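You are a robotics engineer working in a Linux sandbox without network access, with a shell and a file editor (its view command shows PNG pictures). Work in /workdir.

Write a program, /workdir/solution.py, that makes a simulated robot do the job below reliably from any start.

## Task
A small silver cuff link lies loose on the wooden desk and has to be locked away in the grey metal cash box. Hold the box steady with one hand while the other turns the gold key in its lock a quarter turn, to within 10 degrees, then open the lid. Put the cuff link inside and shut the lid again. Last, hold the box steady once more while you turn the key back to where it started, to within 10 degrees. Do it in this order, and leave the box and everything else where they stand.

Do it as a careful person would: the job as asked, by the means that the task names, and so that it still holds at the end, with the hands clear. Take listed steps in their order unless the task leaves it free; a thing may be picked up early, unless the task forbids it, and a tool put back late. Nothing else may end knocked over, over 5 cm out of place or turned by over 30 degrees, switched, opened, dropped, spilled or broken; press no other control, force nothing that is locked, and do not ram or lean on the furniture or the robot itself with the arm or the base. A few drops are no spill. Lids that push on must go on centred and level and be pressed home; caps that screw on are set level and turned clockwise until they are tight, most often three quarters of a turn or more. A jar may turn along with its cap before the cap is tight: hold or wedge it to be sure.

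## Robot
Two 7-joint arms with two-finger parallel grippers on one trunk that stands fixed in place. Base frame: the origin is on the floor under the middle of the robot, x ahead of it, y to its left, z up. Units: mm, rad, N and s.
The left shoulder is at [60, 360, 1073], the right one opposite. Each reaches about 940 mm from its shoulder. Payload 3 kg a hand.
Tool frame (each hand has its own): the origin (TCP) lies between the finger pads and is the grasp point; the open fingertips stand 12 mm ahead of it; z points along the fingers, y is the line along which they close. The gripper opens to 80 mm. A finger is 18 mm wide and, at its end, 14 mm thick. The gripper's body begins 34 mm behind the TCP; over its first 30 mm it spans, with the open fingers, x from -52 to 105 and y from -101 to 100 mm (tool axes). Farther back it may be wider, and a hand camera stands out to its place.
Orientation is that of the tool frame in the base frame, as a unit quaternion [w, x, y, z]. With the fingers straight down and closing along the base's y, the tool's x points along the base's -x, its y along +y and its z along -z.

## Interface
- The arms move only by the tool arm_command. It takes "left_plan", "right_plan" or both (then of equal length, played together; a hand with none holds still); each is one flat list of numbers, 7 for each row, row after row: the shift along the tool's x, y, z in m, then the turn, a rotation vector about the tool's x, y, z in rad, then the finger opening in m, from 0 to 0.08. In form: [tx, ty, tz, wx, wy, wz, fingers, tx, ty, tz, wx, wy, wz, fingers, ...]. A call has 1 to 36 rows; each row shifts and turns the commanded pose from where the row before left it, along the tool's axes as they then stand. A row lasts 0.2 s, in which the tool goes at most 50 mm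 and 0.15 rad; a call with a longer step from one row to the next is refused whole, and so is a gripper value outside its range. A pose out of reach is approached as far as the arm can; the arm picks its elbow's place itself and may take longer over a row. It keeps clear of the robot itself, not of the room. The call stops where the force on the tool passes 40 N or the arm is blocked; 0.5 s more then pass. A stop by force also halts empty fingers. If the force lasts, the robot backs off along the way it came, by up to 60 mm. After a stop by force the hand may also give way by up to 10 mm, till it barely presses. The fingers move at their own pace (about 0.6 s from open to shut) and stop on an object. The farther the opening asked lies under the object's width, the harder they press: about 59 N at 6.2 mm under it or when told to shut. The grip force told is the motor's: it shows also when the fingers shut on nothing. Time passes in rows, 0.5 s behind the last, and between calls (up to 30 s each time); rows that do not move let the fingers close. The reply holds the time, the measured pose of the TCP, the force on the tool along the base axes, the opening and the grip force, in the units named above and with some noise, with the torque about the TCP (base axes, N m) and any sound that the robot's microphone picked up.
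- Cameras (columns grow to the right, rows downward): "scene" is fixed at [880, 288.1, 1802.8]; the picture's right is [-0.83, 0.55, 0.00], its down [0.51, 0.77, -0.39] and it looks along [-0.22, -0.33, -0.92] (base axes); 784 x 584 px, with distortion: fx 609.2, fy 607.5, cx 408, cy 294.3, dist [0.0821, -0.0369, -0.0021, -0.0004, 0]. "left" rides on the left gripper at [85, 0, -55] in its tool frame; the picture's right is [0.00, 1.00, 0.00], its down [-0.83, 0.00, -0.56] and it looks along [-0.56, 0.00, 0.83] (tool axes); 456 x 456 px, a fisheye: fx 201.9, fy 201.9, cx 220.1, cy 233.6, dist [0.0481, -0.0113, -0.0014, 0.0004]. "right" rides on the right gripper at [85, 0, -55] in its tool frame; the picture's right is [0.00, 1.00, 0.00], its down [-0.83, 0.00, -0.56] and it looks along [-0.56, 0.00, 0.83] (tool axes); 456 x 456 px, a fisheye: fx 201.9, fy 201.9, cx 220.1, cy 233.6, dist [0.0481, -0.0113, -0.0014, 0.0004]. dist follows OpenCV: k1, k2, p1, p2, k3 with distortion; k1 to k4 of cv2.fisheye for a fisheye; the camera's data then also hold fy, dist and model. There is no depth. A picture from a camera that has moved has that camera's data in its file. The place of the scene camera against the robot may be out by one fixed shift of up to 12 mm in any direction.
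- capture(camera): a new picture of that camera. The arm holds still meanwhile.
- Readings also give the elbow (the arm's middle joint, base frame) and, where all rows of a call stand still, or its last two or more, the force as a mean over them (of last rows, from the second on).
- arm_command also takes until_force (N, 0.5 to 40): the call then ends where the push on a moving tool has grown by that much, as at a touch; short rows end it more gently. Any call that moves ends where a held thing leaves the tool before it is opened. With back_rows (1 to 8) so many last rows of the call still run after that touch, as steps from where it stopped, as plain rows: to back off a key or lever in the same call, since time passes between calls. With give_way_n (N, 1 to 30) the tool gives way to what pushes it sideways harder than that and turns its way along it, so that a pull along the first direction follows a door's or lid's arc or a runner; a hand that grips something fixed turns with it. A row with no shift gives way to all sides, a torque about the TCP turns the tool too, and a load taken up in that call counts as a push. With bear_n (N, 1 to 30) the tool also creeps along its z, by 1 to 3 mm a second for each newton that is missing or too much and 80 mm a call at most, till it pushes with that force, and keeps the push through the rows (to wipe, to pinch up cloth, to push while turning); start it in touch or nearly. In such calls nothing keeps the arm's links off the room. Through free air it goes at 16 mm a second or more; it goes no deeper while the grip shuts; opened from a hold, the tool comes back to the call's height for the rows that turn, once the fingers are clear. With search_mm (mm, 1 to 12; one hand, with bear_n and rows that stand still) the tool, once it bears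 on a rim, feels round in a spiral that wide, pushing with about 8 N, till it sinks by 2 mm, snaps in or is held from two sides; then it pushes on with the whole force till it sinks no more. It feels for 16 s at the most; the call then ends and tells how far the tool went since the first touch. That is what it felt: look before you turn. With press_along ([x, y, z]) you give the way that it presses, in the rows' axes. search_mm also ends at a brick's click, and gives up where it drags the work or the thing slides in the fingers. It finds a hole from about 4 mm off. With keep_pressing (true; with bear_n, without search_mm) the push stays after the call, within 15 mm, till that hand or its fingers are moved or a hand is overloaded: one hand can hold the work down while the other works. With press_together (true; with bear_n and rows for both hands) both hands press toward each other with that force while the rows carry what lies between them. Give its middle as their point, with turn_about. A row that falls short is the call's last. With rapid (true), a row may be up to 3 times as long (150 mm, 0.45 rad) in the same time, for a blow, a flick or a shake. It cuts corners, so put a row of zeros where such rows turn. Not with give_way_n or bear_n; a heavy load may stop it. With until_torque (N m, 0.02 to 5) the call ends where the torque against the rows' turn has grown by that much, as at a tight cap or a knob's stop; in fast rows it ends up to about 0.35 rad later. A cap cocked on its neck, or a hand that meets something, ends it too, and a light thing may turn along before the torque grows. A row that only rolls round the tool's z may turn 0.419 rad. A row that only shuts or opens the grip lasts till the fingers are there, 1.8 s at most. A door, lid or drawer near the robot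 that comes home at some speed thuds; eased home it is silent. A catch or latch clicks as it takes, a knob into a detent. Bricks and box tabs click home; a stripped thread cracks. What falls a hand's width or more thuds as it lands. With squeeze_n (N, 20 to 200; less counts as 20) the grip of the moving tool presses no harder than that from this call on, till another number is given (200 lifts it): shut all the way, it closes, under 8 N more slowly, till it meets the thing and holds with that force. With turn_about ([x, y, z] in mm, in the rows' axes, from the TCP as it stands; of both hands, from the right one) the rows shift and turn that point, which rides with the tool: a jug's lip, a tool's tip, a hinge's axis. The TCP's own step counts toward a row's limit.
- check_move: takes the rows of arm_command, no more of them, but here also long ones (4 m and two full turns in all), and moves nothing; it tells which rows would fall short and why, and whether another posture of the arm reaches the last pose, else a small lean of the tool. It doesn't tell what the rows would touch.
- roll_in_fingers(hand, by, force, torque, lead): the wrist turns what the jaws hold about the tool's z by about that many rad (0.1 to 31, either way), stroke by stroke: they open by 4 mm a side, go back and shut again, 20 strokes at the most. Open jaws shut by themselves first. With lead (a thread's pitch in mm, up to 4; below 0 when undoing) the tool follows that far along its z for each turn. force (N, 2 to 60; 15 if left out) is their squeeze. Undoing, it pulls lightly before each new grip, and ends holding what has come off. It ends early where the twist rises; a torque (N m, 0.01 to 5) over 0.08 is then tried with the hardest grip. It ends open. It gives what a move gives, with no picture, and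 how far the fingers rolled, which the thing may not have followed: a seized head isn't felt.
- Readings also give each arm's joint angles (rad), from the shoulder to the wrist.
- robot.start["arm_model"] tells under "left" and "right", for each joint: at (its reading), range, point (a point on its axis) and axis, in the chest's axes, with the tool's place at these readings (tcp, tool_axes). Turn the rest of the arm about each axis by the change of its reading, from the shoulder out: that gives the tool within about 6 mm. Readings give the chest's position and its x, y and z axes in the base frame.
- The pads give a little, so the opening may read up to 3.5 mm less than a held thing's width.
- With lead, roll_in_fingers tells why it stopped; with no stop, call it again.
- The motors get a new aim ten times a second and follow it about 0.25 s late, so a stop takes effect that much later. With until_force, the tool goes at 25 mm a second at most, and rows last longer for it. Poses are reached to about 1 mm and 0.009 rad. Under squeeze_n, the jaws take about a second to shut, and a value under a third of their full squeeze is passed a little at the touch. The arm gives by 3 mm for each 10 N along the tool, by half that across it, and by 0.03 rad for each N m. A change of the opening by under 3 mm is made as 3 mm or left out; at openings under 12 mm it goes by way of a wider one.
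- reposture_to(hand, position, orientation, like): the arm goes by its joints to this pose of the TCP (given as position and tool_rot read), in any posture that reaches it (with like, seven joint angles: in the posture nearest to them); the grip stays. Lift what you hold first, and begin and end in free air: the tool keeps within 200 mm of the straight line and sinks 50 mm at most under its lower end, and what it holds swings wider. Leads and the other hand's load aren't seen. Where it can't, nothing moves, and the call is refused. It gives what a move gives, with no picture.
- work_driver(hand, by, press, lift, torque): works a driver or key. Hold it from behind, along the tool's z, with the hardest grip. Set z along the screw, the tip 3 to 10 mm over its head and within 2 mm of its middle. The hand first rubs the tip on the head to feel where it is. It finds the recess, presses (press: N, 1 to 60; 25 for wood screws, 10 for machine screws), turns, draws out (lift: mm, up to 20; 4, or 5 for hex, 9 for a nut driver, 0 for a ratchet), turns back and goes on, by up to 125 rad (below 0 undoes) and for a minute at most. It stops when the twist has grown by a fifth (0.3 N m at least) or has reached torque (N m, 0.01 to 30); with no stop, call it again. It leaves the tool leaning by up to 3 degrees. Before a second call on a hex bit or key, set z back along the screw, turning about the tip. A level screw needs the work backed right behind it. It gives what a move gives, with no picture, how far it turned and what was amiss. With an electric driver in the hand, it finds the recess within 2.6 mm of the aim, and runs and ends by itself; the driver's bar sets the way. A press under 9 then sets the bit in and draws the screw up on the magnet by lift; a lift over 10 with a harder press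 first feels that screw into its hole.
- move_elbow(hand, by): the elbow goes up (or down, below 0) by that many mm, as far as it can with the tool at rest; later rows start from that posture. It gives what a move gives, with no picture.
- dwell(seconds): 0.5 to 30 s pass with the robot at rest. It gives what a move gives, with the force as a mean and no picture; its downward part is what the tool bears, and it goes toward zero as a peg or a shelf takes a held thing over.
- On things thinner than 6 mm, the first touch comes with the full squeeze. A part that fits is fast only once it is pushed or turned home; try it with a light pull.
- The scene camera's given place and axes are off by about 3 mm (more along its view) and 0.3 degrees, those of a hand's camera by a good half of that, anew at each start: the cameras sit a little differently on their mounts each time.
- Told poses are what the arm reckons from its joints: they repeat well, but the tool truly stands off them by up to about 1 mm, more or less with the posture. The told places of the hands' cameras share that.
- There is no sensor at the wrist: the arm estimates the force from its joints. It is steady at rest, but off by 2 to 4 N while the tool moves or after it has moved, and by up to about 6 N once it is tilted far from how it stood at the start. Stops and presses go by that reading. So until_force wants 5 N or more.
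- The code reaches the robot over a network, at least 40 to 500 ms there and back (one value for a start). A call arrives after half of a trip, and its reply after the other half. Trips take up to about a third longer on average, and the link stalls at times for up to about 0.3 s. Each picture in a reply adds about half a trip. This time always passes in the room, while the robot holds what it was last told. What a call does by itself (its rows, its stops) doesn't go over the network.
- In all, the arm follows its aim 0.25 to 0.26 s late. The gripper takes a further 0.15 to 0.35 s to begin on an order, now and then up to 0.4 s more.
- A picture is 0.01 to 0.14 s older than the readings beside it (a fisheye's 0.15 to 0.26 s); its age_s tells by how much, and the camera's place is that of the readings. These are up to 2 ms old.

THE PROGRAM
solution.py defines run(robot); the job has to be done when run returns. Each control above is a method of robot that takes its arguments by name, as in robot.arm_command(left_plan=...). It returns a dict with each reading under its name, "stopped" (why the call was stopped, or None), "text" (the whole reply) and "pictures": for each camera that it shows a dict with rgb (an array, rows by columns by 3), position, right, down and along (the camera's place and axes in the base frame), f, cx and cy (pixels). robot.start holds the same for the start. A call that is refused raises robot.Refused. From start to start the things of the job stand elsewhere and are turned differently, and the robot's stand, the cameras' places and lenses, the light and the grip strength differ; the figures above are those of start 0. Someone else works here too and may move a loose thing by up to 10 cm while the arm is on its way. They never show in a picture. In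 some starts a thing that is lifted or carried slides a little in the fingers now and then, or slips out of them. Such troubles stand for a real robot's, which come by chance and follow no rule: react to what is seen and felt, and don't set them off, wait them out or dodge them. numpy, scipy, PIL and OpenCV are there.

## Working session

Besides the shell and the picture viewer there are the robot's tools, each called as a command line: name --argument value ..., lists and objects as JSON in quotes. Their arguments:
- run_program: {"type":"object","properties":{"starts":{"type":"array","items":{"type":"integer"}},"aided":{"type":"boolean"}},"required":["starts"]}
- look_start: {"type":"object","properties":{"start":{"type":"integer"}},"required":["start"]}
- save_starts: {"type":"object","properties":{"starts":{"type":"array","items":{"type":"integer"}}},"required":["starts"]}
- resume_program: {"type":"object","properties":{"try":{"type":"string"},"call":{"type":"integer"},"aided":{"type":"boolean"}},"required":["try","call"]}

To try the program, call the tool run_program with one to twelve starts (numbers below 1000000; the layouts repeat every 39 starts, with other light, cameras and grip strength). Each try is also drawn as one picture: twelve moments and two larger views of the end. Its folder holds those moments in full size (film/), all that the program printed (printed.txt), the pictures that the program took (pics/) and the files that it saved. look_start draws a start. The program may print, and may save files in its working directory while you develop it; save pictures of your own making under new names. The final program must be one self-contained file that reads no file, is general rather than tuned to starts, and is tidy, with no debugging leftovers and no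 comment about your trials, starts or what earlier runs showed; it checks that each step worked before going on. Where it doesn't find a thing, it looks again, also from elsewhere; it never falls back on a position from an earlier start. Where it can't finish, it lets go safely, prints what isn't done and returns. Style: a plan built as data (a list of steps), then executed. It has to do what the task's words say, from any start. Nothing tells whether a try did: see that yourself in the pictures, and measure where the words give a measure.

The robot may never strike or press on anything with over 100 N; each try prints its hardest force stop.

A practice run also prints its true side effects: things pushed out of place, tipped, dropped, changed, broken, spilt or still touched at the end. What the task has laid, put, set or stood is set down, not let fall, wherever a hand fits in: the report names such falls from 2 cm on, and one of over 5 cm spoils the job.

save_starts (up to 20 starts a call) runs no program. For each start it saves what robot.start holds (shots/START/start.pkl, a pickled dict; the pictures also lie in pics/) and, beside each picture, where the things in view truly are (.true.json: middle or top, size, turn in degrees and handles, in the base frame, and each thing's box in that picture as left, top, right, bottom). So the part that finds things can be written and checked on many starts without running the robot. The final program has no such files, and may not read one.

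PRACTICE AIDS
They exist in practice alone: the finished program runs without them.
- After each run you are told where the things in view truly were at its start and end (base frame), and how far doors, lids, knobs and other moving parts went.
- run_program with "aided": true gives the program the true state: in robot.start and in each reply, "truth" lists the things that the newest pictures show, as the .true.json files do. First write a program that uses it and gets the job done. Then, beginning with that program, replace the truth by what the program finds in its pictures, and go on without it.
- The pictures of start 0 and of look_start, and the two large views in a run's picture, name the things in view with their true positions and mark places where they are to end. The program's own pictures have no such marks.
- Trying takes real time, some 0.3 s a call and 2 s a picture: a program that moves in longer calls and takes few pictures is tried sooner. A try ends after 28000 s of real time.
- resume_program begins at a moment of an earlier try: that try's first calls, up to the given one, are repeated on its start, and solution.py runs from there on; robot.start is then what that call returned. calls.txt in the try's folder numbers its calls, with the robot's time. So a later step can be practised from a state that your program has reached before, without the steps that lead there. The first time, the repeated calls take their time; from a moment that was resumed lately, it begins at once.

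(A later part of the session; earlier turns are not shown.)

```bash
cd /workdir; cat src/d_hands.py src/e_plan.py
```

```text
# ---------------------------------------------------------------- moving

class Trouble(Exception):
    """A step that did not work."""


class Hands:
    """The robot's commands and its latest readings, in poses of the base frame."""

    def __init__(self, robot):
        self.robot, self.now = robot, robot.start
        self.arms = {hand: Arm(robot.start, hand) for hand in HANDS}
        self.asked = {hand: min(self.width(hand), WIDE_OPEN) for hand in HANDS}

    def tool(self, hand):
        w, *xyz = self.now[hand + "_tool_rot"]
        return pose(self.now[hand + "_position"], Rotation.from_quat([*xyz, w]).as_matrix())

    def joints(self, hand):
        return np.array(self.now[hand + "_joint angles"], float)

    def force(self, hand):
        return np.array(self.now[hand + "_contact_force"], float)

    def width(self, hand):
        return float(self.now[hand + "_grip_width"])

    def solids(self, hand):
        return self.arms[hand].solids(self.joints(hand), self.tool(hand), self.width(hand))

    def send(self, hand, steps, **options):
        """Runs steps (shift and turn in the tool's axes) and tells why they were stopped, if they were."""
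        rows = [[*(step[:3] / 1000), *step[3:], self.asked[hand] / 1000] for step in np.asarray(steps, float)]
        for first in range(0, len(rows), 36):
            plan = [float(value) for row in rows[first:first + 36] for value in row]
            self.now = self.robot.arm_command(**{hand + "_plan": plan}, **options)
            if self.now["stopped"]:
                return self.now["stopped"]
        return None

    def move(self, hand, poses, step=10.0, radians=0.08, **options):
        """Follows poses in straight rows."""
        path = [self.tool(hand)]
        path += along(path + list(poses), step, radians)
        moves = [inverse(a) @ b for a, b in zip(path, path[1:])]
        return self.send(hand, [[*m[:3, 3], *Rotation.from_matrix(m[:3, :3]).as_rotvec()] for m in moves], **options)

    def nudge(self, hand, shift, step=10.0, **options):
        return self.move(hand, [shifted(self.tool(hand), shift)], step, **options)

    def rest(self, hand, rows=2, **options):
        return self.send(hand, np.zeros((rows, 6)), **options)

    def grip(self, hand, opening, squeeze=200):
        self.asked[hand] = float(opening)
        self.rest(hand, 3, squeeze_n=squeeze)
        return self.width(hand)

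    def bear(self, hand, force, zero, rounds=12):
        """Makes the hand push with a force; zero is the reading in free air. The arm is a soft spring."""
        for _ in range(rounds):
            missing = force - (zero - self.force(hand))
            if np.linalg.norm(missing) < 2.5:
                return True
            self.nudge(hand, 0.38 * missing / max(1, np.linalg.norm(missing) / 12), 2.5)
        return False

    def reposture(self, hand, tool, posture):
        x, y, z, w = Rotation.from_matrix(tool[:3, :3]).as_quat()
        self.now = self.robot.reposture_to(hand=hand, position=tool[:3, 3].tolist(), like=posture.tolist(),
                                           orientation=[float(w), float(x), float(y), float(z)])
        return self.now["stopped"]


# ---------------------------------------------------------------- choosing how to stand

Way = collections.namedtuple("Way", "cost hand path postures opening detail")


def penalty(gap, want):
    """A cost that grows as a gap falls short of the wanted one."""
    return (np.maximum(want - gap, 0) / want) ** 2


def hand_gap(paths, opening, solids, points=None):
    """The least gap between the hand and some solids, for each path of tool poses."""
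    points = hand_points(opening) if points is None else points
    cloud = points @ paths[..., :3, :3].swapaxes(-1, -2) + paths[..., None, :3, 3]
    gaps = solids(cloud) if callable(solids) else distance(cloud, solids)
    return gaps.reshape(len(paths), -1).min(1)


class Planner:
    """Finds postures that reach, and that keep clear of the box, the desk, the room and the other arm."""

    def __init__(self, arms, room):
        self.arms, self.room = arms, room
        self.shunned = collections.defaultdict(list)    # for each hand, postures that it could not get to

    def ways(self, hand, paths, opening, costs, details, solids, most=250):
        """Those paths that an arm can follow, the best first."""
        arm = self.arms[hand]
        keep = np.flatnonzero(arm.in_reach(paths).all(1))
        if len(keep):
            gap = hand_gap(paths[keep], opening, self.room)
            costs = np.array(costs, float)
            costs[keep] += 3 * penalty(gap, 30)
            keep = keep[gap > 4]
            keep = keep[np.argsort(costs[keep])][:most]
        if not len(keep):
            return []
        first, ok = arm.solve(paths[keep, 0])
        postures, good = arm.follow(paths[keep], first)
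        centres = arm.centres(postures.reshape(-1, 7))
        to_room = (self.room(centres) - arm.RADII).reshape(len(keep), -1).min(1)
        to_box = (distance(centres, solids) - arm.RADII).reshape(len(keep), -1).min(1)
        costs = costs[keep] + arm.strain(postures).max(1) + 3 * penalty(to_room, 35) + 2 * penalty(to_box, 20)
        good &= ok & (to_room > 4) & (to_box > 4)
        for posture in self.shunned[hand]:
            good &= apart(first, posture) > 0.25
        return [Way(costs[i], hand, paths[keep[i]], postures[i], opening, details[keep[i]])
                for i in np.argsort(costs) if good[i]]

    def occupied(self, way, poses):
        return [s for k in poses for s in self.arms[way.hand].solids(way.postures[k], way.path[k], way.opening)]

    def beside(self, way, poses, hand, paths, opening, costs, solids):
        """The cheapest way for a hand that keeps clear of the other hand, at some poses of that one's way."""
        keep = np.flatnonzero(self.arms[hand].in_reach(paths).all(1))
        if not len(keep):
            return None
        busy = self.occupied(way, poses)
        gaps = np.minimum(hand_gap(paths[keep], opening, busy, hand_points(opening)[::2]),
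                          hand_gap(paths[keep], opening, busy, WRIST) - WRIST_RADIUS)
        keep, gaps = keep[gaps > 10], gaps[gaps > 10]
        found = self.ways(hand, paths[keep], opening, costs[keep] + 3 * penalty(gaps, 28), keep, solids + busy, 60)
        return found[0] if found else None

    @staticmethod
    def best_pair(ways, partner, tries=14):
        """The way that is cheapest together with its partner. Ways very like one that was tried are passed over."""
        best, tried = (np.inf, None, None), []
        for way in sorted(ways, key=lambda way: way.cost):
            if len(tried) >= tries * (1 if best[1] else 3):
                break
            if any(np.abs(way.postures[[0, -1]] - postures).max() < 0.16 for postures in tried):
                continue
            tried.append(way.postures[[0, -1]])
            other = partner(way) if way.cost + 1 < best[0] else None
            if other and way.cost + other.cost < best[0]:
                best = (way.cost + other.cost, way, other)
        return best

    @staticmethod
    @functools.cache
    def holds():
        """Paths in the box frame that press both open fingertips on the lid, and their costs.

        The push at the key tends to swing the box round the holding fingers, the less so the nearer they are to it.
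        """
        turns = [turn(EZ, heading) @ turn(EY, tilt) @ pointing(-EZ, EX)
                 for heading in range(0, 360, 15) for tilt in (-45, -30, -15, 0, 15)]
        tips = finger_points(WIDE_OPEN)
        touches = np.array([pose((x, y, TOP - (tips @ axes[2]).min()), axes)
                            for axes in turns for x in (-25, 0, 25) for y in range(-80, 81, 20)])
        here = np.eye(4)
        feet = np.einsum("nij,kj->nki", touches[:, :3], [(0, 47, 12, 1), (0, -47, 12, 1)])
        clear = (np.abs(feet[..., :2]) < [FRONT - 16, SIDE - 20]).all((1, 2))
        clear &= hand_gap(touches[:, None], WIDE_OPEN, box_solids(here), PALM) > 8
        clear &= hand_gap(touches[:, None], WIDE_OPEN, lid_solids(here, 0)[2:], tips) > 6
        touches = touches[clear]
        costs = (60 - touches[:, 0, 3]) / 35 + np.abs(touches[:, 1, 3]) / 400 + 1 + touches[:, 2, 2]
        return np.stack([touches @ pose(-60 * EZ), touches], 1), costs

    def key_ways(self, hand, box, strokes, opening, goal, sense, failed):
        """Ways to make one of the strokes: the more progress the better, and rather not of a kind that has failed."""
        if not strokes:
            return []
        paths = np.array([s.path for s in strokes])
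        keep = np.flatnonzero(self.arms[hand].in_reach(box @ paths).all(1))
        if not len(keep):
            return []
        here = np.eye(4)
        gaps = hand_gap(paths[keep, 1:3], opening, body_solids(here) + lid_solids(here, 0) + [desk_solid(here)])
        keep, gaps = keep[gaps > 2.5], gaps[gaps > 2.5]
        left = np.array([sense * (goal - strokes[i].end) + 4 for i in keep])
        costs = np.array([strokes[i].cost + 2 * sum(map(failed.count, strokes[i].kinds)) for i in keep])
        costs += 4 * penalty(gaps, 7) + np.where(left > 0, 1 + left / 9, 0)
        return self.ways(hand, box @ paths[keep], opening, costs, [strokes[i] for i in keep],
                         box_solids(box) + [desk_solid(box)])

    def key(self, box, angle, goal, keep=None, failed=()):
        """The way for the next stroke at the key, and the way for the hand that steadies the box meanwhile."""
        sense, (holds, costs), best = np.sign(goal - angle), self.holds(), (np.inf, None, None)
        for thorough in (False, True):
            kinds = [(press_strokes(angle, goal, thorough), WIDE_OPEN), (pinch_strokes(angle, goal), PINCH_OPEN)]
            for hand, other in (HANDS, HANDS[::-1]):
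                ways = [way for kind in kinds for way in self.key_ways(hand, box, *kind, goal, sense, failed)]
                same = keep is not None and keep.hand == other and np.arange(len(holds)) == keep.detail
                pair = self.best_pair(ways, lambda way: self.beside(
                    way, range(4), other, box @ holds, WIDE_OPEN, costs - 0.7 * same, box_solids(box)))
                best = min(best, pair, key=lambda pair: pair[0])
            if best[1] and best[1].detail.cost < 3.5 and not failed:
                break
        return best[1:]

    def lid_ways(self, hand, box, widest):
        """Ways to swing the lid open so far."""
        here, found = np.eye(4), []
        kinds = [(handle_swings, HANDLE_OPEN), (tab_swings, WIDE_OPEN), (hook_swings, WIDE_OPEN)]
        for kind, opening in kinds[:3 if widest < LID_FALLS else 2]:
            swings = kind(widest)
            paths = np.array([s.path for s in swings])
            gaps = np.min([hand_gap(paths[:, k + 1, None], opening, box_solids(here, angle) + [desk_solid(here)], PALM)
                           for k, angle in enumerate(swings[0].angles)], 0)
            keep = np.flatnonzero(gaps > 4)
            costs = np.array([s.cost for s in swings]) + 3 * penalty(gaps, 12)
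            found += self.ways(hand, box @ paths[keep], opening, costs[keep], [swings[i] for i in keep],
                               box_solids(box) + [desk_solid(box)])
        return sorted(found, key=lambda way: way.cost)

    def lid_and_link(self, box, spots):
        """A way to open the lid, its angle then, a way to set the link down inside, and the spot to take it from.

        The lid is laid back on its stop if an arm can do that; else one hand holds it up for the other.
        """
        paths, costs = link_places()
        best = (np.inf, None, None, None, None)
        for angle, dislike in ((LID_STOP, 0), (82, 1.5), (69, 2), (57, 5)):
            if best[0] < dislike + 5:
                break
            solids = box_solids(box, angle)
            gaps = hand_gap(box @ paths, LINK_FREE, lid_solids(box, angle), HULL)
            free, price = box @ paths[gaps > 6], (costs + 3 * penalty(gaps, 25))[gaps > 6]
            swings = {hand: self.lid_ways(hand, box, angle) for hand in HANDS}
            for carrier in HANDS:
                if angle == LID_STOP:
                    places = self.ways(carrier, free, LINK_FREE, price, price, solids)
                    cost, swing, place = self.best_pair(sum(swings.values(), []) if places else [], lambda _: places[0])
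                else:
                    cost, swing, place = self.best_pair(swings[OTHER[carrier]], lambda way: self.beside(
                        way, [-1], carrier, free, LINK_FREE, price, solids), 60)
                for spot in spots:
                    if cost + dislike + 1.5 < best[0]:
                        busy = self.occupied(swing, [-1]) if angle < LID_STOP else []
                        haul = self.carry_link(place, spot, box, solids + busy)
                        if haul and cost + dislike + haul.cost / 2 < best[0]:
                            best = (cost + dislike + haul.cost / 2, swing, angle, place, spot)
        return best[1:]

    def desk_place(self, hand, spot, solids):
        """A way to set the link down on the desk."""
        paths = np.array([[pose(spot + (LINK_GRIP + up) * EZ, axes) for up in (30, 0)]
                          for axes in downward_axes(range(0, 360, 30), (18,))])
        costs = 20 * (1 + paths[:, 0, 2, 2]) + 9 * penalty(hand_gap(paths, LINK_OPEN, solids), 30)
        found = self.ways(hand, paths, LINK_FREE, costs, costs, solids)
        return found[0] if found else None

    def carry_link(self, place, spot, box, solids):
        """A way to take the link from a spot and bring it to its place: short, low, and straight if the lid allows."""
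        above, share = place.path[0], np.linspace(0, 1, 15)
        first, last = spot + (LINK_GRIP + 14) * EZ, above[:3, 3]
        corners = [carry(box, turn(EZ, heading) @ EX * far) for heading in range(0, 360, 20) for far in (230, 300)]
        tracks, lengths = [], []
        for corner, rise, top in itertools.product([(first + last) / 2, *corners], (0, 0.25, 0.5, 0.7), (0, 80, 170)):
            ends = np.array([first, corner, last])[:, :2]
            run = np.cumsum([0, *np.linalg.norm(np.diff(ends, axis=0), axis=1)])
            height = np.interp(share, (rise, rise + 0.2, 0.92, 1), (first[2], last[2] + top, last[2] + top, last[2]))
            tracks.append(np.column_stack([np.interp(share * run[2], run, line) for line in ends.T] + [height]))
            lengths.append((4 * run[2] - 3 * np.linalg.norm(ends[2] - ends[0])) / 300 + (height - first[2]).mean() / 40)
        tracks = np.array(tracks)
        clear = distance(tracks[:, 2:], solids).min(1) > 28
        lengths += 5 * (1 - self.room.margin(tracks) / 40).clip(0, 2).mean(1)
        tracks, lengths = tracks[clear], lengths[clear]
        grips = np.array([[pose(spot + LINK_GRIP * EZ - back * axes[:, 2], axes) for back in (55, 0)]
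                          for axes in downward_axes(range(0, 360, 30), (18, 36))])
        gaps = hand_gap(grips, LINK_OPEN, solids)
        free = (gaps > 5) & (hand_gap(grips, LINK_OPEN, [desk_solid(box)]) > 2.5)
        spins = Rotation.from_matrix(grips[:, 1, :3, :3].swapaxes(1, 2) @ above[:3, :3]).as_rotvec()
        costs = np.linalg.norm(spins, axis=1) + 20 * (1 + grips[:, 1, 2, 2]) + 3 * penalty(gaps, 15)
        picks = self.ways(place.hand, grips[free], LINK_OPEN, costs[free], spins[free], solids)[:30]
        options = sorted(itertools.product(picks, (0, 0.3), range(len(tracks))),
                         key=lambda option: option[0].cost + option[1] + lengths[option[2]])
        cloud = np.vstack([HULL, [(0, 0, LINK_GRIP)]])
        for begin in range(0, min(len(options), 12000), 600):
            paths, costs = [], []
            for pick, wait, k in options[begin:begin + 600]:
                spin = pick.detail * np.interp(share, (wait, 0.8), (0, 1))[:, None]
                turns = pick.path[1, :3, :3] @ Rotation.from_rotvec(spin).as_matrix()
                paths.append([*pick.path, *map(pose, tracks[k], turns), place.path[1]])
                costs.append(pick.cost + lengths[k])
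            paths = np.array(paths)
            gaps = hand_gap(paths[:, 3:-2], LINK_OPEN, solids, cloud)
            costs = np.array(costs) + 3 * penalty(gaps, 20)
            found = self.ways(place.hand, paths[gaps > 8], LINK_OPEN, costs[gaps > 8], gaps[gaps > 8], solids, 60)
            if found:
                return found[0]
        return None

    def look(self, hand, target, toward, far, solids, within):
        """A way to put a hand's camera at about that distance from a target, on the side that is given."""
        sides = np.array([turn(EZ, heading) @ turn(EY, -height) @ EX
                          for height in (25, 40, 55, 70, 85) for heading in range(0, 360, 20 if height < 80 else 90)])
        off = np.degrees(np.arccos(np.clip(sides @ unit(toward), -1, 1)))
        paths, costs = [], []
        for side, miss in zip(sides[off < within], off[off < within]):
            hidden = distance(target + np.arange(30, far, 8)[:, None] * side, solids).min() < 6
            for spin, scale, aim in itertools.product(range(0, 360, 30), (1, 1.3), (0, 25)):
                axes = turn(side, spin) @ pointing(-side, EZ + EX) @ turn(EX, -aim) @ LENS_AXES.T
                paths.append([pose(target + scale * far * side - axes @ LENS, axes)])
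                costs.append((2 * miss / within) ** 2 + 3 * (scale - 1) + aim / 50 + 5 * hidden)
        paths = np.array(paths)
        gaps = hand_gap(paths, WIDE_OPEN, solids, HULL)
        keep = gaps > 18
        found = self.ways(hand, paths[keep], WIDE_OPEN, (costs + 3 * penalty(gaps, 50))[keep], gaps[keep], solids, 100)
        return found[0] if found else None

    def gaps(self, hand, postures, solids):
        """The least gap between an arm and everything else, in each posture."""
        arm = self.arms[hand]
        tcp, axes, _ = arm.forward(postures)
        cloud = np.concatenate([HULL @ axes.swapaxes(1, 2) + tcp[:, None], arm.centres(postures)], 1)
        radii = np.concatenate([np.zeros(len(HULL)), arm.RADII])
        return (np.minimum(distance(cloud, solids), self.room(cloud)) - radii).min(1)

    def route(self, hand, start, goal, solids):
        """Postures that lead through free air from one posture to another, as roomily as may be; or None."""
        ends = np.array([start, goal])
        at_ends = self.gaps(hand, ends, solids) - 2

        def free(postures, wanted):
            near_ends = (at_ends + (wanted - 8) * apart(postures[..., None, :], ends)).min(-1)
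            gaps = self.gaps(hand, postures.reshape(-1, 7), solids).reshape(near_ends.shape)
            return gaps > np.minimum(wanted, near_ends)

        for wanted, rounds in ((45, 6), (28, 10), (16, 20), (8, 30)):
            chain = explore(self.arms[hand], ends, functools.partial(free, wanted=wanted), rounds)
            if chain:
                return straighten(chain, functools.partial(free, wanted=wanted))
        return None


def apart(a, b):
    return np.abs((a - b) * Arm.SWEEP).max(-1)


def advance(roots, aims, free):
    """How far each posture gets toward its aim in a short free leg."""
    steps = (aims - roots) / np.maximum(apart(aims, roots) / 0.3, 1)[:, None]
    legs = roots[:, None] + steps[:, None] * np.arange(11)[:, None] / 10
    return legs[np.arange(len(roots)), np.cumprod(free(legs[:, 1:]), 1).sum(1)]


def explore(arm, ends, free, rounds, count=24):
    """A chain of free legs between two postures, or None: a tree of chains grows from each till they meet."""
    trees, random = [[[q]] for q in ends], np.random.default_rng(rounds)
    for side in [1, 0] * rounds:
        tips, rivals = (np.array([chain[-1] for chain in trees[k]]) for k in (side, 1 - side))
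        picks = np.int32(len(tips) * random.random(count) ** 0.5)
        tcp, axes, _ = arm.forward(tips[picks])
        shifts = random.normal(size=tcp.shape) + 2 * random.random((count, 1)) * (EZ - EX / 2 - axes[..., 2])
        aims = arm.descend(np.array(list(map(pose, tcp + 90 * unit(shifts), axes))), tips[picks], 7, 0)[0]
        aims[::3] = (tips[picks] + random.normal(size=aims.shape) / 3 / arm.SWEEP)[::3]
        chains, aims, nearest = [trees[side][i] for i in picks], aims.clip(arm.low + 0.06, arm.high - 0.06), None
        while chains:
            roots = np.array([chain[-1] for chain in chains])
            reached = advance(roots, aims, free)
            met = np.flatnonzero(apart(reached, aims) < 1e-6)
            if nearest is not None and len(met):
                return (chains[met[0]] + trees[1 - side][nearest[met[0]]][::-1])[::1 - 2 * side]
            moved = np.flatnonzero(apart(reached, roots) > 0.05)
            chains = [chains[i] + [reached[i]] for i in moved]
            trees[side] += chains
            nearest = np.abs((reached[moved, None] - rivals) * arm.SWEEP).sum(2).argmin(1)
            aims = rivals[nearest]
    return None


def straighten(chain, free):
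    """The same chain with the postures left out that can be passed by."""
    route, at = chain[:1], 0
    while at < len(chain) - 1:
        at = next((k for k in range(len(chain) - 1, at + 1, -1)
                   if free(np.linspace(route[-1], chain[k], int(apart(route[-1], chain[k]) / 0.03) + 3)).all()), at + 1)
        route.append(chain[at])
    return route
```

```bash
cd /workdir; cat src/f_eyes.py src/g_room.py src/h_find.py
```

```text
# ---------------------------------------------------------------- pictures

DESK = 760.0


def told_frame(data):
    return pose(data["position"], np.column_stack([data["right"], data["down"], data["along"]]))


class Picture:
    """A picture with its camera's pose and lens. For a hand's camera, opening is that of its fingers."""

    def __init__(self, data, frame, opening=None):
        self.rgb = np.asarray(data["rgb"], np.float32)
        self.frame, self.position, self.opening = frame, frame[:3, 3], opening
        self.focal, self.centre = np.array([data["f"], data["fy"]]), np.array([data["cx"], data["cy"]])
        self.dist, self.fisheye = np.array(data["dist"], float), data["model"] == "fisheye"

    def pixels(self, points):
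        x, y, z = np.moveaxis(carry(inverse(self.frame), points), -1, 0)
        k = self.dist
        if self.fisheye:
            r = np.hypot(x, y) + 1e-9
            t = np.arctan2(r, z)
            gain = t * np.polyval([*k[3::-1], 1], t * t) / r
            u, v = x * gain, y * gain
        else:
            x, y = x / np.maximum(z, 1), y / np.maximum(z, 1)
            r2 = x * x + y * y
            gain = np.polyval([k[4], k[1], k[0], 1], np.minimum(r2, 1))
            u = x * gain + 2 * k[2] * x * y + k[3] * (r2 + 2 * x * x)
            v = y * gain + 2 * k[3] * x * y + k[2] * (r2 + 2 * y * y)
        return np.stack([u, v], -1) * self.focal + self.centre

    def shows(self, points):
        """Whether points are in view, and not behind the camera's own hand."""
        pixels = self.pixels(points)
        seen = ((pixels > 2) & (pixels < np.array(self.rgb.shape[1::-1]) - 3)).all(-1)
        if self.opening is not None:
            x, y, z = np.moveaxis(carry(inverse(self.frame), points) @ LENS_AXES.T, -1, 0)
            steps = LENS[0] / np.maximum(-x, 1e-3)
            across, ahead = np.abs(y * steps), LENS[2] + z * steps
            finger = (ahead < 27) & (across > self.opening / 2 - 9) & (across < self.opening / 2 + 36)
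            seen &= ~(finger | (ahead < -22)) & (np.linalg.norm(pixels - self.centre, axis=-1) < 1.06 * self.focal[0])
        return seen

    def colours(self, points):
        """The colours at points, given as an array of rows and columns."""
        u, v = np.moveaxis(np.float32(self.pixels(points)), -1, 0)
        return cv2.remap(self.rgb, u, v, cv2.INTER_CUBIC, borderMode=cv2.BORDER_REPLICATE)


def level_grid(centre, half, step):
    """A level grid of points round a centre."""
    x, y = np.meshgrid(*(np.arange(-h, h + step / 2, step) for h in np.broadcast_to(half, 2)), indexing="ij")
    return np.stack([x, y, 0 * x], -1) + centre


def warmth(colours):
    """About 0.4 for wood and brass, and about 0 for grey and white."""
    return (colours[..., 0] - colours[..., 2]) / (colours.sum(-1) + 20)


def edge_profiles(picture, points, ways, lines, offsets):
    """How well an edge, or a thin dark line, shows at offsets across each point; and the directions of the offsets."""
    across = unit(np.cross(ways, points - picture.position))
    pixel = np.linalg.norm(points - picture.position, axis=1)[:, None] / picture.focal[0]

    def colours(pixels):
        spots = points[:, None] + (offsets + pixels * pixel)[..., None] * across[:, None]
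        colour = sum(picture.colours(spots + k * pixel[..., None] * ways[:, None]) for k in (-1, 0, 1)).clip(0) / 3
        return np.stack([np.log(colour.mean(-1) + 20), 3 * warmth(colour)], -1)

    dark = np.minimum(colours(-1.7), colours(1.7))[..., 0] - colours(0)[..., 0]
    strength = np.where(lines[:, None], 3 * dark.clip(0), np.linalg.norm(colours(1) - colours(-1), axis=-1))
    return strength / (strength + 0.25), across


def fit_edges(pictures, frame, edges, spread, freedoms=np.eye(6)[:3]):
    """Moves a frame in three ways, by about the spread at most, till its edges fit the pictures; tells how well.

    For an eye, edges gives points, the edges' directions there, and which of them are thin dark lines.
    """
    moves = np.array(list(itertools.product(np.linspace(-1, 1, 13), repeat=3)))
    while True:
        offsets, profiles, levers = np.linspace(-3, 3, 97) * spread, [], []
        for picture in pictures:
            points, ways, lines = edges(carry(inverse(frame), picture.position))
            seen = picture.shows(carry(frame, points))
            if seen.any():
                profile, across = edge_profiles(picture, carry(frame, points[seen]), ways[seen] @ frame[:3, :3].T,
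                                                lines[seen], offsets)
                across = across @ frame[:3, :3]
                profiles.append(profile)
                levers.append(np.hstack([across, np.cross(points[seen], across)]) @ freedoms.T)
        if not profiles:
            return frame, 0.0
        profiles, levers = np.vstack(profiles), np.vstack(levers)
        scores = profiles[np.arange(len(levers)), np.int32(48.5 + 16 * moves @ levers.T).clip(0, 96)].mean(1)
        move = spread * moves[scores.argmax()] @ freedoms
        frame = frame @ pose(move[:3], Rotation.from_rotvec(move[3:]).as_matrix())
        if spread < 2:
            return frame, scores.max()
        spread /= 3


def finger_edges(_):
    """The outlines of the open fingers and their dark pads, as the hand's camera sees them."""
    ends = np.array([[(49.4, -4), (49.4, 9)], [(54.7, -4), (54.7, 9)], [(40, 10.4), (54, 10.4)],
                     [(56.3, -5.5), (66.5, -20.5)], [(47.5, -5.5), (39.8, -13.5)], [(33.5, -14), (38.5, -14)]])
    ends = np.insert(np.vstack([ends, ends * [-1, 1]]), 0, FINGER_WIDE / 2, axis=2)
    points = np.linspace(ends[:, 0], ends[:, 1], 8).reshape(-1, 3)
    return points, np.tile(unit(ends[:, 1] - ends[:, 0]), (8, 1)), np.zeros(len(points), bool)


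def camera_mount(shots, tool):
    """The pose of a hand's camera in the tool's frame, corrected by where its pictures show the open fingers."""
    told = inverse(tool) @ told_frame(shots[-1])
    return inverse(fit_edges([Picture(data, told) for data in shots], np.eye(4), finger_edges, 5.5)[0]) @ told


# ---------------------------------------------------------------- the room

def stereo_points(pictures, focal=170.0, half=270):
    """Points of the room, from pictures that one camera took at places side by side, facing the same way."""
    first = pictures[0]
    u, v = np.meshgrid(np.arange(-half, half + 1.0), np.arange(-half, half / 2))
    rays = np.stack([u / focal, v / focal, np.ones_like(u)], -1) @ first.frame[:3, :3].T
    flat, size = [], u.shape[::-1]
    for picture in pictures:
        far = picture.position + 1000 * rays
        colour = np.log(picture.colours(far).clip(0) + 25)
        detail = cv2.GaussianBlur(colour, (0, 0), 0.7) - cv2.GaussianBlur(colour, (0, 0), 2.5)
        seen = cv2.erode(np.uint8(picture.shows(far)), np.ones((7, 7))) > 0
        flat.append((detail, np.float32(seen)))

    def window(image):
        return cv2.GaussianBlur(image, (0, 0), 2.0)

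    def energy(image):
        return window((image * image).sum(-1))

    own, nearness, costs = energy(flat[0][0]), np.arange(0, 1 / 150, 1 / 14000), []
    for near in nearness:
        misses = []
        for picture, (detail, seen) in zip(pictures[1:], flat[1:]):
            x, y, _ = carry(inverse(first.frame), picture.position) * near * focal
            shift = np.float32([[1, 0, x], [0, 1, y]])
            detail = cv2.warpAffine(detail, shift, size)
            miss = energy(detail - flat[0][0]) / (energy(detail) + own + 1e-4)
            misses.append(np.where(cv2.warpAffine(seen, shift, size) > 0.99, miss, 1))
        costs.append((np.minimum(misses[0], misses[2]) + np.minimum(misses[1], misses[3])) / 2)
    costs = np.array(costs)
    best = costs.argmin(0).clip(1, len(costs) - 2)
    before, least, after = (np.take_along_axis(costs, (best + k)[None], 0)[0] for k in (-1, 0, 1))
    rival = np.where(np.abs(np.arange(len(costs))[:, None, None] - best) > 3, costs, 1).min(0)
    near = (best + ((before - after) / (2 * (before + after - 2 * least) + 1e-6)).clip(-1, 1)) * nearness[1]
    slope = ndimage.gaussian_gradient_magnitude(flat[0][0].sum(-1), 0.8)
    sure = (flat[0][1] > 0) & (own > 6e-4) & (slope > 0.5 * ndimage.maximum_filter(slope, 7))
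    sure &= (least < 0.2) & (rival > 2 * least + 0.03) & (near > 1 / 1500)
    return first.position + rays[sure] / near[sure, None]


class Room:
    """Tells the distance to whatever stands on the desk or hangs over it, and how far the desk's top reaches."""

    LOW, SIZE, STEP = np.array([200, -900, DESK]), (115, 190, 75), 10.0

    def __init__(self, points):
        counts = self.count(points[points[:, 2] > DESK + 22])
        taken = (counts > 0) & (27 * ndimage.uniform_filter(counts, 3) > 11.5)
        taken[..., :15] = np.maximum.accumulate(taken[..., 14::-1], 2)[..., ::-1]
        self.field = np.float32(self.STEP * ndimage.distance_transform_edt(~taken))
        level = self.count(points)[..., 0]
        cells = np.argwhere((level > 0) & (25 * ndimage.uniform_filter(level - counts[..., :12].sum(2), 5) > 8))
        top = np.zeros(self.SIZE[:2], np.uint8)
        if len(cells):
            cv2.fillConvexPoly(top, cv2.convexHull(np.int32(cells[:, ::-1])), 1)
        self.top = self.STEP * (ndimage.distance_transform_edt(top) - ndimage.distance_transform_edt(1 - top))

    def count(self, points):
        cells = np.int32(np.round((points - self.LOW) / self.STEP))
        counts = np.zeros(self.SIZE, np.float32)
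        np.add.at(counts, tuple(cells[((cells >= 0) & (cells < self.SIZE)).all(1)].T), 1)
        return counts

    def read(self, field, points):
        cells = np.moveaxis((points - self.LOW) / self.STEP, -1, 0)
        return ndimage.map_coordinates(field, cells[:field.ndim], order=1, mode="nearest")

    def __call__(self, points):
        return self.read(self.field, points) - 2

    def margin(self, points):
        """How far points lie within the edge of the desk."""
        return self.read(self.top, points) - self.STEP


# ---------------------------------------------------------------- finding the box

FOOT, SEAM, SHOULDER = 7.0, 52.0, 75.5      # heights of the edges that show; the lid is domed above the last
SKIN, CORNER = np.array([82.8, 124.5, 0.0]), 5.0
SLIDING = np.array([(*EX, 0, 0, 0), (*EY, 0, 0, 0), (0, 0, 0, *EZ / SIDE)])     # the ways a box moves on the desk


def box_guesses(pictures, most=4, step=6.0):
    """Poses at which a grey top of the box's size shows in all pictures. Its front and back are not told apart."""
    grid = level_grid((750, 50, DESK + SHOULDER), (450, 750), step)
    grey, weight = 0, 1e-3
    for picture in pictures:
        colours, seen = picture.colours(grid), picture.shows(grid)
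        grey = grey + seen * (1.3 - warmth(colours) / 0.2).clip(0, 1) * (colours.mean(-1) / 60).clip(0, 1)
        weight = weight + seen
    grey = np.float32(grey / weight) ** 2
    patch, scores = level_grid((0, 0, 0), 186, step), []
    for heading in range(0, 180, 4):
        out = (np.abs(patch @ turn(EZ, heading))[..., :2] - [FRONT, SIDE]).max(-1)
        inside, around = out < 0, (out > 0) & (out < 36)
        scores.append(cv2.filter2D(grey, -1, inside / inside.sum() - around / around.sum()))
    best, guesses = np.max(scores, 0), []
    for _ in range(most):
        at = np.unravel_index(best.argmax(), best.shape)
        guesses.append(pose(grid[at] - SHOULDER * EZ, turn(EZ, 4 * np.argmax([score[at] for score in scores]))))
        best[np.linalg.norm(grid - grid[at], axis=-1) < 80] = -1
    return guesses


def box_edges(eye):
    """The shut box's outline and seam as an eye sees them."""
    edges = []
    for normal, way in ((EX, EY), (-EX, EY), (EY, EX), (-EY, EX)):
        line = normal * SKIN + np.arange(14 - SKIN @ way, SKIN @ way - 14, 4)[:, None] * way
        before = (eye - line[0]) @ normal
        if before < 0:
            dome = 5.5 * EZ - 10 * normal if eye[2] - SHOULDER < -0.55 * before else 0
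            edges += [(point + SHOULDER * EZ + dome, way, False) for point in line]
        else:
            edges += [(point + FOOT * EZ, way, False) for point in line if abs(point[1]) > 20]
            edges += [(point + SEAM * EZ, way, True) for point in line if abs(point[1]) > 40 and normal[0] >= 0]
    for signs in itertools.product((-1, 1), (-1, 1), [0]):
        if np.prod(((eye - signs * SKIN) * signs)[:2]) < 0:
            centre = signs * (SKIN - CORNER)
            across = unit(np.cross(eye - centre, EZ))
            corner = centre + CORNER * across * np.sign(across @ signs)
            edges += [(corner + height * EZ, EZ, False) for height in np.arange(FOOT + 3, SHOULDER - 3, 3)]
    points, ways, lines = map(np.array, zip(*edges))
    return points - 0.8 * EX, ways, lines


def fit_box(pictures, box, spread):
    return fit_edges(pictures, box, box_edges, spread, SLIDING)


def key_edges(angle, eye):
    """The edges of the key's bow and of the lock's round boss as an eye sees them."""
    normal, view = key_way(angle + 90), eye - KEY
    arc = np.radians(np.arange(-126, 127, 7))[:, None]
    out = np.cos(arc) * EX + np.sin(arc) * key_way(angle)
    near, facing = BOW_THICK / 2 * np.sign(view @ normal) * normal, out[out @ view > 0]
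    round_boss = key_way(np.arange(0, 360, 24))
    boss = KEY * (EY + EZ) + BOW * round_boss + np.where(round_boss @ view > 0, 82, 85)[:, None] * EX
    points = np.vstack([KEY + BOW * out + near, KEY + BOW * facing - near, boss])
    ways = np.vstack([np.cross(normal, out), np.cross(normal, facing), np.cross(EX, round_boss)])
    return points, ways, np.zeros(len(points), bool)


def fit_key(pictures, box):
    """The key's angle, how well it fits, and how far along the front the key lies from its place."""
    angles = np.arange(-4, 95, 2.0)
    fits = [fit_edges(pictures, box, functools.partial(key_edges, angle), 3.0) for angle in angles]
    scores = np.array([score for _, score in fits])
    best = scores.argmax()
    weights = np.exp((scores - scores[best]) / 0.006) * (np.abs(angles - angles[best]) <= 8)
    return np.average(angles, weights=weights), scores[best], (inverse(box) @ fits[best][0])[1, 3]


def silhouette(frame, low, high, eye):
    """The outline of a slice of the box between two heights, as an eye sees it: points and directions."""
    middle, half = np.array([-0.8, 0, (low + high) / 2]), SKIN + EZ * (high - low) / 2
    eye, edges = carry(inverse(frame), eye) - middle, []
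    for a, b in itertools.combinations([EX, -EX, EY, -EY, EZ, -EZ], 2):
        way = np.abs(np.cross(a, b))
        if way.any() and ((eye - a * half) @ a) * ((eye - b * half) @ b) < 0:
            edges += [((a + b) * half + k * way, way) for k in np.arange(8 - half @ way, half @ way - 6, 4)]
    points, ways = map(np.array, zip(*edges))
    return carry(frame, middle + points), ways @ frame[:3, :3].T


def open_box_edges(angle, eye):
    """The outlines of the body and of the raised lid, each where the other does not hide it."""
    here = np.eye(4)
    parts = [(silhouette(here, FOOT, SEAM, eye), lid_solids(here, angle)),
             (silhouette(lid_frame(angle), SEAM, SHOULDER, eye), body_solids(here))]
    edges = []
    for (points, ways), solids in parts:
        rays = points + np.arange(0, 260, 10)[:, None, None] * unit(eye - points)
        shown = distance(rays, solids[:1]).min(0) > 4
        edges.append(np.hstack([points, ways])[shown])
    edges = np.vstack(edges)
    return edges[:, :3], edges[:, 3:], np.zeros(len(edges), bool)


def fit_lid(pictures, box):
    """How far the lid stands open, and the box's pose if that is clearly another than the given one."""
    models = {0: box_edges} | {angle: functools.partial(open_box_edges, angle) for angle in range(45, 106, 4)}
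    fits = {angle: fit_edges(pictures, box, edges, 16, SLIDING) for angle, edges in models.items()}
    angle = max(fits, key=lambda angle: fits[angle][1])
    moved, fit = fits[angle]
    return angle, moved if fit > fit_edges(pictures, box, models[angle], 3, SLIDING)[1] + 0.08 else box


# ---------------------------------------------------------------- finding the cuff link

def link_map(picture, grid, step):
    """How much each point of a level grid looks like the link: a small drab patch, alone on lighter or redder ground."""
    colours = cv2.GaussianBlur(np.log(picture.colours(grid).clip(0) + 15), (0, 0), 1.8 / step)

    def circle(radius, count):
        shifts = np.int32(np.round(key_way(np.arange(count) * 360 / count)[:, 1:] * radius / step))
        return np.array([np.roll(colours, shift, (0, 1)) for shift in shifts])

    inner, outer, tone = circle(4.5, 6), circle(17, 20), np.float32([2, -1, 0])
    middle, ground = inner.mean(0), np.median(outer, 0)
    contrast = ground @ tone - np.sort(inner @ tone, 0)[-2]
    alone = np.sort(np.linalg.norm(outer - middle, axis=-1), 0)[1] / (0.6 * np.linalg.norm(ground - middle, axis=-1) + 0.03)
    rough = np.median(np.linalg.norm(outer - ground, axis=-1), 0)
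    red, green, blue = np.moveaxis(middle, -1, 0)
    drab = ((0.5 - (red - green)) / 0.15).clip(0, 1) * ((green - blue - 0.05) / 0.15).clip(0, 1) * (red > green - 0.1)
    return (contrast / 0.4).clip(0, 1) * alone.clip(0, 1) * drab / (1 + (rough / 0.15) ** 2)


def link_spots(pictures, centre, half, step, free):
    """Places round a centre that look like the link: (likeness, place), the best first.

    They have to show at one place on the centre's level in several pictures, which things on other levels do not.
    """
    grid = level_grid(centre + 6 * EZ, np.add(half, 30), step)
    maps = np.array([cv2.GaussianBlur(link_map(picture, grid, step), (0, 0), 3 / step) for picture in pictures])
    maps = np.sort(maps * [picture.shows(grid) for picture in pictures], 0)[(len(pictures) - 1) // 3:]
    likeness = maps[0] * free(grid) * (np.abs(grid - centre)[..., :2] <= half).all(-1)
    spots = []
    while len(spots) < 5 and likeness.max() > 0.02:
        at = np.unravel_index(likeness.argmax(), likeness.shape)
        gap = np.linalg.norm(grid - grid[at], axis=-1)
        spots.append((likeness[at], np.average(grid[gap < 14], 0, maps.mean(0)[gap < 14]) - 6 * EZ))
        likeness[gap < 30] = 0
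    return spots


def bare_spots(pictures, near, free, step=4.0):
    """Spots on the desk's level round which a picture shows no edge, well apart, the nearest first."""
    grid, bare, spots = level_grid(near, 450, step), False, []
    for picture in pictures:
        slope = ndimage.gaussian_gradient_magnitude(np.log(picture.colours(grid).mean(-1).clip(0) + 15), 1)
        bare = bare | (step * ndimage.distance_transform_edt(picture.shows(grid) & (slope < 0.05)) > 34)
    for spot in sorted(grid[bare & free(grid)], key=lambda spot: np.linalg.norm(spot - near)):
        if all(np.linalg.norm(spot - other) > 70 for other in spots):
            spots.append(spot)
    return spots
```

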